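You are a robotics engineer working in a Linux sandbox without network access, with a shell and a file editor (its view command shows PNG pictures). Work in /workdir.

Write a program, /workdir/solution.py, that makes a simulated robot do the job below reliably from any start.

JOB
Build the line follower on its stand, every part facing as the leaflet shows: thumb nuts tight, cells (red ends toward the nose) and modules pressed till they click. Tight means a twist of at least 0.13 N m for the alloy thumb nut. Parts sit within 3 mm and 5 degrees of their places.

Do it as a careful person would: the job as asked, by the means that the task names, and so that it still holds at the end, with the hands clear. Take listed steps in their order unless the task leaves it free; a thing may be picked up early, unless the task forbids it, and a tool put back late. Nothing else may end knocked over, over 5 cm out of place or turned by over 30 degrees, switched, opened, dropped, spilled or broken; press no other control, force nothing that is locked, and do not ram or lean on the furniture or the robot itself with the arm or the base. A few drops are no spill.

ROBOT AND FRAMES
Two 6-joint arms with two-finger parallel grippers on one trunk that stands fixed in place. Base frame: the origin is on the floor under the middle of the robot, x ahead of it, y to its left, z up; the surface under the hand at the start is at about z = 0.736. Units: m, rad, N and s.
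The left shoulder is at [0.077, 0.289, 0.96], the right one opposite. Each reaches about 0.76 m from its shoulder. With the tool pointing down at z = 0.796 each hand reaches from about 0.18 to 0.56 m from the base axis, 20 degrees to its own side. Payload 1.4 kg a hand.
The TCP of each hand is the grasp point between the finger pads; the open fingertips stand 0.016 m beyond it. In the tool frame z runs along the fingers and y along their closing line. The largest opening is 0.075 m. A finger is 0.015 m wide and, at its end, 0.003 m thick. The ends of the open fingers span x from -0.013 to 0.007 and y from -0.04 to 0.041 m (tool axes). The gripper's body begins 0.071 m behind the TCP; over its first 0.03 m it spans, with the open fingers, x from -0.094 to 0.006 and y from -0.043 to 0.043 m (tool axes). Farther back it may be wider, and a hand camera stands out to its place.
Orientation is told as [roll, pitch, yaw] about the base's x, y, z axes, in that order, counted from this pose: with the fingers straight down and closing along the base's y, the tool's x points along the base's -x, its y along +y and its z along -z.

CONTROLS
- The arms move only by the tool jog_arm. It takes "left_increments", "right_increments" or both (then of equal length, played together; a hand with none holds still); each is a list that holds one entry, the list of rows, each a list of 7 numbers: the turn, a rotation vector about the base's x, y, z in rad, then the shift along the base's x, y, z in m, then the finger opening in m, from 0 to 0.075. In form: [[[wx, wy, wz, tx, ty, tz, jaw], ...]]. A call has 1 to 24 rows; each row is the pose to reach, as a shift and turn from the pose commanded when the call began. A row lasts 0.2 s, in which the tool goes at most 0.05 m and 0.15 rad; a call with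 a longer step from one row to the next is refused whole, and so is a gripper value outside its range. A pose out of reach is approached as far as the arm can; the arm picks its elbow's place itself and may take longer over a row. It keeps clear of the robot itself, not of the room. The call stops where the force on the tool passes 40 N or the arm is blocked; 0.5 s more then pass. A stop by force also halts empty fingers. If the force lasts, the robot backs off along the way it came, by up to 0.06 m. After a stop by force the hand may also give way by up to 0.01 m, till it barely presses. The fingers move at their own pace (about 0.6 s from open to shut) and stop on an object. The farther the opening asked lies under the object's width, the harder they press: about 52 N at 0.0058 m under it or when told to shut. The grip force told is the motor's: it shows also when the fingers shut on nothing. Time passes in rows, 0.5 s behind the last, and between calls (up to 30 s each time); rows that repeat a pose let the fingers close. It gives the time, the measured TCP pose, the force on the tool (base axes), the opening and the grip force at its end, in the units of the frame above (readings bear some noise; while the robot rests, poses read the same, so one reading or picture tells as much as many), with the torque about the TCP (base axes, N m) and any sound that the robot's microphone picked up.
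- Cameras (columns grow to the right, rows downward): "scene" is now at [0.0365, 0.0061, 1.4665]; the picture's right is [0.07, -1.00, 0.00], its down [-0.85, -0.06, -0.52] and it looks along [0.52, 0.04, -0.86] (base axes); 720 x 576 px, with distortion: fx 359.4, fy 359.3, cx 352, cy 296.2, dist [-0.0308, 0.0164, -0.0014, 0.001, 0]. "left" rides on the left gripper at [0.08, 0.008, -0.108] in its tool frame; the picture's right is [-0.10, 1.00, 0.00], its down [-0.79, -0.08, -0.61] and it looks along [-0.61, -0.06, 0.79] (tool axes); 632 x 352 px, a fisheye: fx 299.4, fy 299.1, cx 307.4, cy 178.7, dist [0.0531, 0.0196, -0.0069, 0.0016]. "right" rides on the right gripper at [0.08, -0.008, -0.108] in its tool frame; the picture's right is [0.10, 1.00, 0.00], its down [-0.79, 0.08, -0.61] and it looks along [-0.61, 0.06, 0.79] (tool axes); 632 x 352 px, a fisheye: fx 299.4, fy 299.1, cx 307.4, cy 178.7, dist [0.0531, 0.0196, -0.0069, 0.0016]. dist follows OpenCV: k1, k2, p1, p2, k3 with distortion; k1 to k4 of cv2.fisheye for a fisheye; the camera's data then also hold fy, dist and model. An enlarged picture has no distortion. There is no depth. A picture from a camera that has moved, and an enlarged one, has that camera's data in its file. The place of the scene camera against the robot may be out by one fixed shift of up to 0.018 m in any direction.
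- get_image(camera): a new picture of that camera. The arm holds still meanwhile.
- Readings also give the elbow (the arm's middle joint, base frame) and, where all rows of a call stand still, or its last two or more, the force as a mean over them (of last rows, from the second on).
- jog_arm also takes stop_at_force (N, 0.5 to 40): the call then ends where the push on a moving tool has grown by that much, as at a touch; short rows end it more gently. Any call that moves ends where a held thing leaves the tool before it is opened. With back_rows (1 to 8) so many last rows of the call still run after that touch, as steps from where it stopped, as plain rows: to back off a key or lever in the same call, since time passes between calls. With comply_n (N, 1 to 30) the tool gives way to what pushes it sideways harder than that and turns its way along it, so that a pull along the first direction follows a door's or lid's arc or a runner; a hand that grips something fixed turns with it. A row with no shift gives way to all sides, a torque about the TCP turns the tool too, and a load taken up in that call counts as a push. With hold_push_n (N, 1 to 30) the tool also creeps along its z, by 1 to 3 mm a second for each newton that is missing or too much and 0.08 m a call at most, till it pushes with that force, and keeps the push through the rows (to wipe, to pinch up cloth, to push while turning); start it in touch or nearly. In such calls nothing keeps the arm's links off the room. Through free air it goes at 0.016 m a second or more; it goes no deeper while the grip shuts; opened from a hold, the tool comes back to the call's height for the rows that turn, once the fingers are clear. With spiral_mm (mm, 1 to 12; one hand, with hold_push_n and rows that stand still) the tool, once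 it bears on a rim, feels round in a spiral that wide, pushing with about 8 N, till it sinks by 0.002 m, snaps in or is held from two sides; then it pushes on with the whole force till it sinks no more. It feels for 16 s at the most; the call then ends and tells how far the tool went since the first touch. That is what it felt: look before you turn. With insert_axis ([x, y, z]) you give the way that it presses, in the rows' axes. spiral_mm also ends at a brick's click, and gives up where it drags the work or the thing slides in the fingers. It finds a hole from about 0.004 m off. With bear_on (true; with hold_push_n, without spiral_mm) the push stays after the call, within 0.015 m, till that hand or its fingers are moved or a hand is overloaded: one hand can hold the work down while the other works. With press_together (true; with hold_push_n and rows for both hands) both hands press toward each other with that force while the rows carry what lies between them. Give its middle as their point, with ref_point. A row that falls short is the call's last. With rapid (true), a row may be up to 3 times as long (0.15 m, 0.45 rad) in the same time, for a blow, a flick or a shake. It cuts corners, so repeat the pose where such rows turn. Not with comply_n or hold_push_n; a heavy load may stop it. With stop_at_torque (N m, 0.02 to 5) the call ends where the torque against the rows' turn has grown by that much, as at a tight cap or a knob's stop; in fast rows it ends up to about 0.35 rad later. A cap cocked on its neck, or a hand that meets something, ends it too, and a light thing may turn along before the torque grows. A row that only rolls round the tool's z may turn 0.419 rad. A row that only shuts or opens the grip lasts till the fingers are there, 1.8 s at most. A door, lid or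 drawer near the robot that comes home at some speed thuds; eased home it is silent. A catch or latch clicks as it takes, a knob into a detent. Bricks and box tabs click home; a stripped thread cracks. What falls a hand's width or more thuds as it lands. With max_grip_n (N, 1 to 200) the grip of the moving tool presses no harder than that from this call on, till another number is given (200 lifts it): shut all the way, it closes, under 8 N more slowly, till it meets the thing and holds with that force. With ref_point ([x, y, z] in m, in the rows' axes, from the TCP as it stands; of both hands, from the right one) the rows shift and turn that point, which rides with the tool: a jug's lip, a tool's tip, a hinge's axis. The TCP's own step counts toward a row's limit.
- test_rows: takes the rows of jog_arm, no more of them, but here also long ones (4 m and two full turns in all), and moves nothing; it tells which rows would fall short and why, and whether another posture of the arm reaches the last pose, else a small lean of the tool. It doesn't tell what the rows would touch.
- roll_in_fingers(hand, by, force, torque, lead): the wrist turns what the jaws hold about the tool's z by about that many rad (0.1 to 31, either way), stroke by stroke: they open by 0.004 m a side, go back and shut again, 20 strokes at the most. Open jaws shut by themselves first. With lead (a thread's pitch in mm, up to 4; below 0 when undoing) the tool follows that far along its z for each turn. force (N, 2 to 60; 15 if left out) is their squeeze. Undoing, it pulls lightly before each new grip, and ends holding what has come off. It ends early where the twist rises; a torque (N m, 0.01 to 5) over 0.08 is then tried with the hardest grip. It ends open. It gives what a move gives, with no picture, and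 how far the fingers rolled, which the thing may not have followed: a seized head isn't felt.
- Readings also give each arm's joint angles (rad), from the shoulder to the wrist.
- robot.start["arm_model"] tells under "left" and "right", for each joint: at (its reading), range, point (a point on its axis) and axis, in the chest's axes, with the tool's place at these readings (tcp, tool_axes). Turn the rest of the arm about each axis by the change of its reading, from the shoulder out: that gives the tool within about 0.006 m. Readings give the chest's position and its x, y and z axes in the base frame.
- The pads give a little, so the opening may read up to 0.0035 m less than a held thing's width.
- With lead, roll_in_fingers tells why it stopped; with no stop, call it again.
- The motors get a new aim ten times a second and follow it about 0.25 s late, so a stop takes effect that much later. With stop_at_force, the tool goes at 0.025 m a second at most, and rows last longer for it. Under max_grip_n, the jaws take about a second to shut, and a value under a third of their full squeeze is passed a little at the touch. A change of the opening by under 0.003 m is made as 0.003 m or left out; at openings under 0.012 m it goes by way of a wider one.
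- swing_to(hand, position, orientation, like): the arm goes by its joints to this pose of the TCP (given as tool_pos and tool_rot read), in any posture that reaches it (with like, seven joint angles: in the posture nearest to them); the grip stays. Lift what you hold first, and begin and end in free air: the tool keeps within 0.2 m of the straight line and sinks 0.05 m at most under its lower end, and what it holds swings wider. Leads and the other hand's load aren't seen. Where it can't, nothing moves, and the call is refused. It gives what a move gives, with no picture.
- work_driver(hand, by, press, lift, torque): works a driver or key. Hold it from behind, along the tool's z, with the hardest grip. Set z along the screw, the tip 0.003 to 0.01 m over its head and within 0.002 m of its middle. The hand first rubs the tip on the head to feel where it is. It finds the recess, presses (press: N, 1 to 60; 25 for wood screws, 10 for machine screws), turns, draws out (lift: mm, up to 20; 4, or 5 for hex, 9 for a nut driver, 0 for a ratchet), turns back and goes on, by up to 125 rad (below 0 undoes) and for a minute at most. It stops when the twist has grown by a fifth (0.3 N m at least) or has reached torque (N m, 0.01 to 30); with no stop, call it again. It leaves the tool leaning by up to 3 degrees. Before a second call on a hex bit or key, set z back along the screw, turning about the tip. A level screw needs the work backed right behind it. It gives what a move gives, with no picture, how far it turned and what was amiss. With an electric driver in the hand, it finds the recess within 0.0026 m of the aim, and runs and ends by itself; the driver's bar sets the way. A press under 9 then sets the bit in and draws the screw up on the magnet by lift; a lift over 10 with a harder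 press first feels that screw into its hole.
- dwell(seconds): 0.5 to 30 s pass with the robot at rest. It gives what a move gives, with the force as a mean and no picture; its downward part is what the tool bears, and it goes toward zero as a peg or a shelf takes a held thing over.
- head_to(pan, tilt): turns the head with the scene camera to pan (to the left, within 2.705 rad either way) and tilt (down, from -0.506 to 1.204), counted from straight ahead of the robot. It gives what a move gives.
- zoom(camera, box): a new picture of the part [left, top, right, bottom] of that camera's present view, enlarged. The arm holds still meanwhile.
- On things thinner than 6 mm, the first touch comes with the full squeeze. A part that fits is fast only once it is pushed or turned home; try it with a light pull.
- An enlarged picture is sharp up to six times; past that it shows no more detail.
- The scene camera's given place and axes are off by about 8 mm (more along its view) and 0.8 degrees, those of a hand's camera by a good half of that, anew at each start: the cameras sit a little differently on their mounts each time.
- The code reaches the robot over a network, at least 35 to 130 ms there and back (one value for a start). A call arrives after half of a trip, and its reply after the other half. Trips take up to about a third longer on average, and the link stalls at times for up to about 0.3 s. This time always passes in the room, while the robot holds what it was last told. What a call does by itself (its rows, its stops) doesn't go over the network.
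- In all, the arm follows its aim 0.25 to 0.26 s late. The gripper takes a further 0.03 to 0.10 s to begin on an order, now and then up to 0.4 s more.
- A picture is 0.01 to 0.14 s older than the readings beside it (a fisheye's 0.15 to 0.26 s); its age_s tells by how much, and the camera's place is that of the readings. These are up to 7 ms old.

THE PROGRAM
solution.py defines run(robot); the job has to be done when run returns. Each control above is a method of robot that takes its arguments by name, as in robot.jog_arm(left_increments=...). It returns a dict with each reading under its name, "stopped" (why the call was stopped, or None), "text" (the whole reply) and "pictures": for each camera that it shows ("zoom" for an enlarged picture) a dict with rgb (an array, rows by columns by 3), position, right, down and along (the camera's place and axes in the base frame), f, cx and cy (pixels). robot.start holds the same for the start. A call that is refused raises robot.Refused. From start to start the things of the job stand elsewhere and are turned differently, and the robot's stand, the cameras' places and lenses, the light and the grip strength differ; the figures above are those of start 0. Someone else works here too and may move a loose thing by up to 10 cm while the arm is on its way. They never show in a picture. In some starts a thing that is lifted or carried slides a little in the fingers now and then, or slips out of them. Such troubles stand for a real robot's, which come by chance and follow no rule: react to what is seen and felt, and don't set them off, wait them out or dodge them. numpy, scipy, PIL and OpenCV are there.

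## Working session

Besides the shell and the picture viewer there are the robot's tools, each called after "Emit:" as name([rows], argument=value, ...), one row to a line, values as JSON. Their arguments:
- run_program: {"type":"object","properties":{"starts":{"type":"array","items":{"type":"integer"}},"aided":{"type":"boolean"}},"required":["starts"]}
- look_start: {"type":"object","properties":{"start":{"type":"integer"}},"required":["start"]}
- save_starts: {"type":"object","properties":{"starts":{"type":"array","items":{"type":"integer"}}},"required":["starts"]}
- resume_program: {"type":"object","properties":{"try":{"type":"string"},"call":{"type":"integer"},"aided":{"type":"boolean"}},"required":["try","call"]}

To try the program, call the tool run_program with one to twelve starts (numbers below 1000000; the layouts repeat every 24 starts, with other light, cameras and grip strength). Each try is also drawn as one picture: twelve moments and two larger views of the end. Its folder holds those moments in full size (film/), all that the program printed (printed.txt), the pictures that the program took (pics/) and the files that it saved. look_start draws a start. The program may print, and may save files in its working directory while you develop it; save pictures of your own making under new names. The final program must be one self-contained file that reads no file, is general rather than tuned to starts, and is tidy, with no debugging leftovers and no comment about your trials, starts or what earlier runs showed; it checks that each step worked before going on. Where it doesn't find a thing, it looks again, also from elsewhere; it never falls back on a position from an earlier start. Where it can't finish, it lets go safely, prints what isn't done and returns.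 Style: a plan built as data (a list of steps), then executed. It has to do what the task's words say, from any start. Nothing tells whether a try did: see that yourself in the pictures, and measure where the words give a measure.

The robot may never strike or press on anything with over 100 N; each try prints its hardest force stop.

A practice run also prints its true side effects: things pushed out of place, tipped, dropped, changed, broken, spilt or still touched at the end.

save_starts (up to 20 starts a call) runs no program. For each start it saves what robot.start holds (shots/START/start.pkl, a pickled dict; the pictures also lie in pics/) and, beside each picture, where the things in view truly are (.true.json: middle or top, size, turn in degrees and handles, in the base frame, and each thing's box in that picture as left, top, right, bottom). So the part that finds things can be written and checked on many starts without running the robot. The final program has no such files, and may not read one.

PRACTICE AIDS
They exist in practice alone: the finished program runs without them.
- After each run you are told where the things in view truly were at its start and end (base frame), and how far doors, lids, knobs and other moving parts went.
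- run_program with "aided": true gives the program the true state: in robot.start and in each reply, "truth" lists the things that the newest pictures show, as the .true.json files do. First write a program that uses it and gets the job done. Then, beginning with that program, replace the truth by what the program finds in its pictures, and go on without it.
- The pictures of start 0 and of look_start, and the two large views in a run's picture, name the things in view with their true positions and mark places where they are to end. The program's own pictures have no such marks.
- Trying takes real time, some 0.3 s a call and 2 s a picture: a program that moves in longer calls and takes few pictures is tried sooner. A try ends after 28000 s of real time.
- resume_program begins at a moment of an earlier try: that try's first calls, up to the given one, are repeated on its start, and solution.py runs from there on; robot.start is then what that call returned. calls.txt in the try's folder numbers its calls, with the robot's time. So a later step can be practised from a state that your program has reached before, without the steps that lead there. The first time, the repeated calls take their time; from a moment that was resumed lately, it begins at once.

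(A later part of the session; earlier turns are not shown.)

```bash
cd /workdir; ls; ls dev dev/src; wc -l dev/src/*.py
```

```text
dev
pics
runs
shots
solution.py
start0
dev:
an4.py
an5.py
an6.py
ba.py
cal9.pkl
d_patch.py
grip7.pkl
grip7b.pkl
k1.py
k2.py
k3.py
k4.py
k5.py
kin0.py
lib.py
mont.py
ortho0.py
ortho1.py
par.json
pm.py
poses9.pkl
poses9b.pkl
poses9w.pkl
r1.py
src
t1.py
t2.py
t3.py
t4.py
t5.py
t6.py
t7.py
truth.py
x1.py
x2.py
x3.py
x4.py
x_base.py

dev/src:
a_math.py
b_solid.py
c_kit.py
d_vision.py
e_arm.py
  116 dev/src/a_math.py
   80 dev/src/b_solid.py
  155 dev/src/c_kit.py
  265 dev/src/d_vision.py
  264 dev/src/e_arm.py
  880 total
```

```bash
cd /workdir/dev; cat src/a_math.py src/b_solid.py src/c_kit.py
```

```text
import itertools
from dataclasses import dataclass, field
from functools import partial

import cv2
import numpy as np
from scipy.spatial import ConvexHull
from scipy.spatial.transform import Rotation

MM = 0.001
DEG = np.pi / 180


# ----------------------------------------------------------------------------
# Rigid motions
# ----------------------------------------------------------------------------

def rot_axis(axis, angle):
    """Turns about one of the coordinate axes; the angle may be an array."""
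    i, k = (axis + 1) % 3, (axis + 2) % 3
    R = np.zeros(np.shape(angle) + (3, 3))
    R[..., axis, axis] = 1
    R[..., i, i] = R[..., k, k] = np.cos(angle)
    R[..., k, i], R[..., i, k] = np.sin(angle), -np.sin(angle)
    return R


rot_x, rot_y, rot_z = (partial(rot_axis, axis) for axis in range(3))


def rot(vector):
    return cv2.Rodrigues(np.array(vector, float))[0]


def rot_vector(R):
    return Rotation.from_matrix(R).as_rotvec()


def rot_between(a, b):
    """The smallest turn that takes direction a to direction b."""
    a, b = unit(a), unit(b)
    axis = np.cross(a, b)
    if norm(axis) < 1e-9:
        axis = np.cross(a, np.eye(3)[np.argmin(np.abs(a))])
    return rot(unit(axis) * np.arccos(np.clip(a @ b, -1, 1)))


def norm(v):
    return float(np.linalg.norm(v))


def unit(v):
    return np.asarray(v, float) / norm(v)


def frame(R=np.eye(3), p=(0, 0, 0)):
    T = np.zeros(np.broadcast_shapes(np.shape(R)[:-2], np.shape(p)[:-1]) + (4, 4))
    T[..., :3, :3], T[..., :3, 3], T[..., 3, 3] = R, p, 1
    return T


def shift(x=0.0, y=0.0, z=0.0):
    return frame(p=(x, y, z))


def inverse(T):
    R = np.swapaxes(T[..., :3, :3], -1, -2)
    return frame(R, -(R @ T[..., :3, 3:])[..., 0])


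def apply(T, points):
    """Points (n, 3) or one point under a motion, or points under each of several motions."""
    points = np.asarray(points)
    offset = T[..., :3, 3] if points.ndim == 1 else T[..., None, :3, 3]
    return points @ np.swapaxes(T[..., :3, :3], -1, -2) + offset


def turn_about(R, pivot):
    return frame(R, pivot - R @ pivot)


def motion(twist, pivot):
    """The motion that turns about a pivot by twist[:3] and shifts by twist[3:]."""
    return shift(*twist[3:]) @ turn_about(rot(twist[:3]), pivot)


def twist_of(T, pivot):
    return np.r_[rot_vector(T[:3, :3]), apply(T, pivot) - pivot]


def difference(A, B):
    """The turn and the shift, in the outer axes, that take pose B to pose A."""
    turn = A[..., :3, :3] @ np.swapaxes(B[..., :3, :3], -1, -2)
    return np.concatenate([rot_vector(turn), A[..., :3, 3] - B[..., :3, 3]], axis=-1)


def moved(T, twist):
    return frame(rot(twist[:3]) @ T[:3, :3], T[:3, 3] + twist[3:])


def between(A, B, share):
    return moved(A, share * difference(B, A))


def carry_twist(old, new):
    """The matrix that restates a twist about one pivot as a twist about another."""
    M = np.eye(6)
    M[3:, :3] = np.cross(np.eye(3), new - old).T
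    return M


def stiffness(turn, move):
    """Inverse covariance of a pose from the spreads of its turn and its shift."""
    return np.diag(1 / np.r_[np.broadcast_to(turn, 3), np.broadcast_to(move, 3)] ** 2)


# ----------------------------------------------------------------------------
# Solids made of convex pieces (given in mm)
# ----------------------------------------------------------------------------

COLOURS = {
    "wood": (170, 130, 92), "table": (128, 132, 136), "grey": (104, 107, 114),
    "black": (46, 46, 48), "red": (200, 48, 52), "pink": (240, 100, 100),
    "brass": (200, 150, 40), "steel": (195, 195, 198), "cream": (220, 208, 195),
    "white": (232, 226, 218), "purple": (108, 55, 165), "green": (55, 145, 60),
    "orange": (222, 98, 42), "blue": (38, 76, 160), "teal": (42, 150, 132),
    "yellow": (205, 155, 25), "bore": (70, 62, 55), "finger": (52, 48, 46),
}


@dataclass
class Piece:
    """A convex prism: two rings of corners."""
    corners: np.ndarray
    colour: str
    round: bool = False
    edges: bool = True


def prism(axis, outline, low, high, colour, taper=1.0, **options):
    outline = np.asarray(outline, float)
    middle = outline.mean(0)
    rings = [np.c_[outline, np.full(len(outline), low)],
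             np.c_[middle + taper * (outline - middle), np.full(len(outline), high)]]
    order = {"x": [2, 0, 1], "y": [0, 2, 1], "z": [0, 1, 2]}[axis]
    return Piece(np.vstack(rings)[:, order] * MM, colour, **options)


def block(x, y, width, depth, low, high, colour, **options):
    outline = [(x + i * width / 2, y + j * depth / 2) for i, j in ((-1, -1), (1, -1), (1, 1), (-1, 1))]
    return prism("z", outline, low, high, colour, **options)


def rod(axis, a, b, radius, low, high, colour, sides=24, phase=0.0, **options):
    """A cylinder, or with up to six sides a bar, whose axis passes through (a, b)."""
    angles = phase + np.arange(sides) * 2 * np.pi / sides
    if sides > 6:
        radius /= np.cos(np.pi / sides) ** (2 / 3)
    outline = np.c_[a + radius * np.cos(angles), b + radius * np.sin(angles)]
    return prism(axis, outline, low, high, colour, round=sides > 6, **options)


class Solid:
    """The faces and edges of a list of pieces, laid out for drawing."""

    def __init__(self, pieces):
        self.pieces = pieces
        corners, planes, edges, self.corner_at, self.plane_at = [], [], [], [0], [0]
        for piece in pieces:
            c, n = piece.corners, len(piece.corners) // 2
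            first, face = self.corner_at[-1], self.plane_at[-1]
            i = np.arange(n)
            k = (i + 1) % n
            cap = np.cross(c[n // 3] - c[0], c[2 * n // 3] - c[0])
            normals = np.vstack([np.cross(c[k] - c[i], c[i + n] - c[i]), cap, cap])
            normals /= np.linalg.norm(normals, axis=1)[:, None]
            on_face = np.vstack([c[i], c[0], c[n]])
            normals *= np.sign(np.sum(normals * (on_face - c.mean(0)), axis=1))[:, None]
            planes.append(np.c_[normals, np.sum(normals * on_face, axis=1)])
            corners.append(c)
            if piece.edges:
                same = np.zeros(n, int)
                edges += [np.c_[first + i, first + k, face + i, face + n + same, same],
                          np.c_[first + n + i, first + n + k, face + i, face + n + 1 + same, same],
                          np.c_[first + k, first + n + k, face + i, face + k, same + piece.round]]
            self.corner_at.append(first + 2 * n)
            self.plane_at.append(face + n + 2)
        self.corners, self.planes = np.vstack(corners), np.vstack(planes)
        self.edges = np.vstack(edges) if edges else np.zeros((0, 5), int)
        counts = np.diff(self.plane_at)
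        self.face_colour = np.repeat([COLOURS[p.colour] for p in pieces], counts, axis=0).astype(float)
        self.face_shiny = np.repeat([p.colour == "steel" for p in pieces], counts)
        self.low, self.high = self.corners.min(0), self.corners.max(0)
        self.middle = (self.low + self.high) / 2


# ----------------------------------------------------------------------------
# The kit (mm). The board's frame has its origin under the middle of the chassis,
# x toward the tail, y away from the robot and z up from the board's top.
# ----------------------------------------------------------------------------

BOARD_LOW, BOARD_HIGH = np.array([-428.5, -129.8]) * MM, np.array([430.7, 359.2]) * MM
TABLE = -12 * MM
PLATE = 24
DECK_TOP = 57
SOCKET_BASE = 2.5
SOCKETS = {"line sensor": (11, 18), "range sensor": (11, 24), "buzzer": (11, 13),
           "driver": (15.2, 20), "controller": (15.2, 38)}
SIDES = (-1, 1)


def over_board(points):
    return np.all((points[..., :2] > BOARD_LOW) & (points[..., :2] < BOARD_HIGH), axis=-1)


def socket(kind, x, y, z):
    spacing, length = SOCKETS[kind]
    rows = [block(x + side * spacing / 2, y, 2.54, length, z, z + SOCKET_BASE, "black") for side in SIDES]
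    return rows + [block(x, y, spacing - 3.7, 0.7 * length, z, z + 6, "black")]


def stud(x, low, high):
    return [rod("z", x, 0, 2.5, low, high - 0.8, "steel", sides=12),
            rod("z", x, 0, 2.5, high - 0.8, high, "white", sides=12, taper=0.68)]


def chassis():
    z = PLATE
    pieces = [block(-98, 0, 72, 92, z - 4, z, "grey"), block(16, 0, 156, 72, z - 4, z, "grey"),
              block(114, 0, 40, 119.6, z - 4, z, "grey"), *socket("range sensor", -78.1, 0, z), *stud(114, z, 66)]
    for x in (-48, 72):
        pieces += [rod("z", x, 0, 6.55, z, 54, "brass", sides=6, phase=np.pi / 6), *stud(x, 54, 68)]
    for side in SIDES:
        y = 17.5 * side
        pieces += [*socket("line sensor", -114.1, 29 * side, z),
                   block(-22.6, y, 2.9, 15.8, z, z + 16.9, "red"), block(46.6, y, 2.9, 15.8, z, z + 16.9, "black"),
                   block(12, y, 50, 8, z, z + 1.9, "black"),
                   block(-32.3, y + 0.8, 8, 1.85, z, z + 0.2, "pink"), block(-32.3, y + 0.8, 1.85, 8, z, z + 0.2, "pink"),
                   block(114, 6.35 * side, 33.8, 2.4, z, z + 12.3, "grey"),
                   block(114, 60.9 * side, 33.8, 1.9, z, z + 7.5, "grey")]
        for other in SIDES:
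            pieces += [block(x, y + 11.1 * other, 5.8, 2.8, z, z + 11.9, "black") for x in (-12, 36)]
            pieces += [block(114 + 15 * other, 34 * side, 3.9, 43.9, z, z + 14.3, "grey"),
                       block(114 + 11.25 * other, 4.3 * side, 3.3, 6.3, z, z + 30.8, "grey")]
    return pieces


def leaflet():
    foot = np.array([157.5, 5.3])
    up, back = np.array([0.497, 0.868]) * 283, np.array([0.868, -0.497]) * 2
    return prism("x", [foot, foot + back, foot + back + up, foot + up], -209.2, 211, "white")


def bench():
    """The board with all that is fixed to it."""
    middle, size = (BOARD_LOW + BOARD_HIGH) / 2 / MM, (BOARD_HIGH - BOARD_LOW) / MM
    pieces = [block(*middle, *size, -12, 0, "wood"), block(0, 7, 1260, 785, -40, -12, "table", edges=False),
              leaflet(), block(1, -114, 120, 16, 0, 0.3, "white"),
              block(-72, 0, 76, 80, 0, PLATE - 4, "cream"), block(98, 0, 64, 80, 0, PLATE - 4, "cream")]
    for side in SIDES:
        pieces += [block(x, 39.8 * side, 17.4, 6.4, 0, 27.8, "cream") for x in (-52.9, 84.7)]
        pieces.append(block(-394, -20 + 22 * side, 32, 7.8, 0, 12, "wood"))
        for x in (-317.1, -217.1):
            pieces.append(block(x + 15.7 * side, 24.8, 6.6, 43, 0, 26.7, "cream"))
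            pieces += [block(x + 20 * other, -70 + 11.1 * side, 8.8, 2.8, 0, 6.2, "cream") for other in SIDES]
    return pieces + [block(x, 24.8, 31, 43, 0, 20, "cream") for x in (-317.1, -217.1)]


def drive_unit():
    """Its origin is on the axis at the motor's inner end; the wheel lies toward -y."""
    return [rod("y", 0, 0, 12.3, -4.5, 0, "black"), rod("y", 0, 0, 12.3, -30.4, -4.5, "white"),
            rod("y", 0, 0, 12.3, -50.6, -30.4, "yellow"), rod("y", 0, 0, 2, -57.5, -50.6, "steel", sides=8, edges=False),
            rod("y", 0, 0, 30.05, -61.5, -57.5, "black", sides=36, taper=0.962),
            rod("y", 0, 0, 30.05, -61.5, -65.5, "black", sides=36, taper=0.962),
            rod("y", 0, 0, 25, -65.52, -57.48, "yellow", sides=36)]


def clamp_bar():
    return [block(0, 0, 18, 84, 0, 6, "red"), rod("z", 0, 0, 3.3, -0.02, 6.02, "bore", sides=16)]


def thumb_nut():
    return [rod("z", 0, 0, 8.75, 0, 12, "steel"), rod("z", 0, 0, 2.8, -0.02, 12.02, "bore", sides=16)]


def cell():
    return [rod("x", 0, 0, 9, -24, 32.5, "green"), rod("x", 0, 0, 9, -31.5, -24, "red"),
            rod("x", 0, 0, 3.15, -33, -31.5, "steel", sides=12)]


def deck():
    return [block(0, 0, 148, 58, 0, 3, "white"),
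            *[rod("z", 60 * side, 0, 3.2, -0.02, 3.02, "bore", sides=16) for side in SIDES],
            *socket("buzzer", -31, 0, 3), *socket("driver", -2, 0, 3), *socket("controller", 29, 0, 3),
            prism("z", [(-71.2, -20.8), (-62, -26.8), (-62, -14.8)], 3, 3.05, "red"),
            block(-55.5, -20.8, 13, 4.8, 3, 3.05, "red")]


def module(kind, width, length, colour):
    """A circuit board, 8.5 to 10.1 mm high, on two socket strips."""
    spacing, strip = SOCKETS[kind]
    return [block(0, 0, width, length, 8.5, 10.1, colour),
            *[block(side * spacing / 2, 0, 2.54, strip, 0, 8.5, "black") for side in SIDES]]


def line_sensor():
    return [*module("line sensor", 16, 24, "purple"), block(0, 0, 7, 9, 10.1, 14.1, "black"),
            *[block(0, 8.6 * side, 5, 2, 10.1, 11.3, "white") for side in SIDES]]


def controller():
    return [*module("controller", 18, 45, "blue"), block(0, 3.1, 8.6, 8.6, 10.1, 11.1, "black"),
            block(0, 14.4, 4, 3, 10.1, 12.1, "white"), block(0, -19.5, 8, 8, 10.1, 13.6, "steel")]


def driver():
    return [*module("driver", 20, 28, "red"), block(0, -4, 8, 7, 10.1, 11.2, "black"),
            block(0, 9.1, 16, 7, 10.1, 18, "green")]


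def buzzer():
    return [*module("buzzer", 16, 16, "orange"), rod("z", 0, 0, 6, 10.1, 18.1, "black"),
            rod("z", 0, 0, 1, 18.1, 18.2, "white", sides=8)]


def range_sensor():
    return [*module("range sensor", 16, 28, "teal"), block(3.9, 0, 1.6, 45, 10.1, 30.9, "teal"),
            *[rod("x", 13 * side, 20.5, 8, -8.2, 3.1, "steel") for side in SIDES]]


SOLIDS = {"drive unit": Solid(drive_unit()), "clamp bar": Solid(clamp_bar()), "thumb nut": Solid(thumb_nut()),
          "cell": Solid(cell()), "deck": Solid(deck()), "buzzer": Solid(buzzer()), "driver": Solid(driver()),
          "controller": Solid(controller()), "range sensor": Solid(range_sensor()), "line sensor": Solid(line_sensor())}
BENCH, CHASSIS = Solid(bench()), Solid(chassis())

# Sections of a finger: z, the span of x, and the span of y outward from the pad (tool axes).
FINGER = [(16, -4.5, 3, 0.5, 2.3), (14.7, -6, 6.2, -0.05, 2.75), (-12, -28, 6.2, 0.45, 7.55),
          (-26.3, -40, 6.4, 1.5, 13.35), (-47.7, -62.7, 6.6, 2.8, 22.1), (-53.8, -86, 6.6, 3.75, 24.8),
          (-62.8, -93.6, 6.6, 5, 24.6)]


def gripper(opening):
    """The fingers and the body of a hand; only the front of the fingers has edges to be fitted."""
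    def ring(side, z, x0, x1, y0, y1):
        return [(x, side * (y + opening / MM / 2), z) for x, y in ((x0, y0), (x1, y0), (x1, y1), (x0, y1))]
    return Solid([Piece(np.array(ring(side, *a) + ring(side, *b)) * MM, "finger", edges=b[0] > -50)
                  for side in SIDES for a, b in zip(FINGER, FINGER[1:])]
                 + [block(-45, 0, 96, 96, -100, -58, "finger", edges=False),
                    block(-44, 0, 62, 62, -200, -100, "finger", edges=False)])
```

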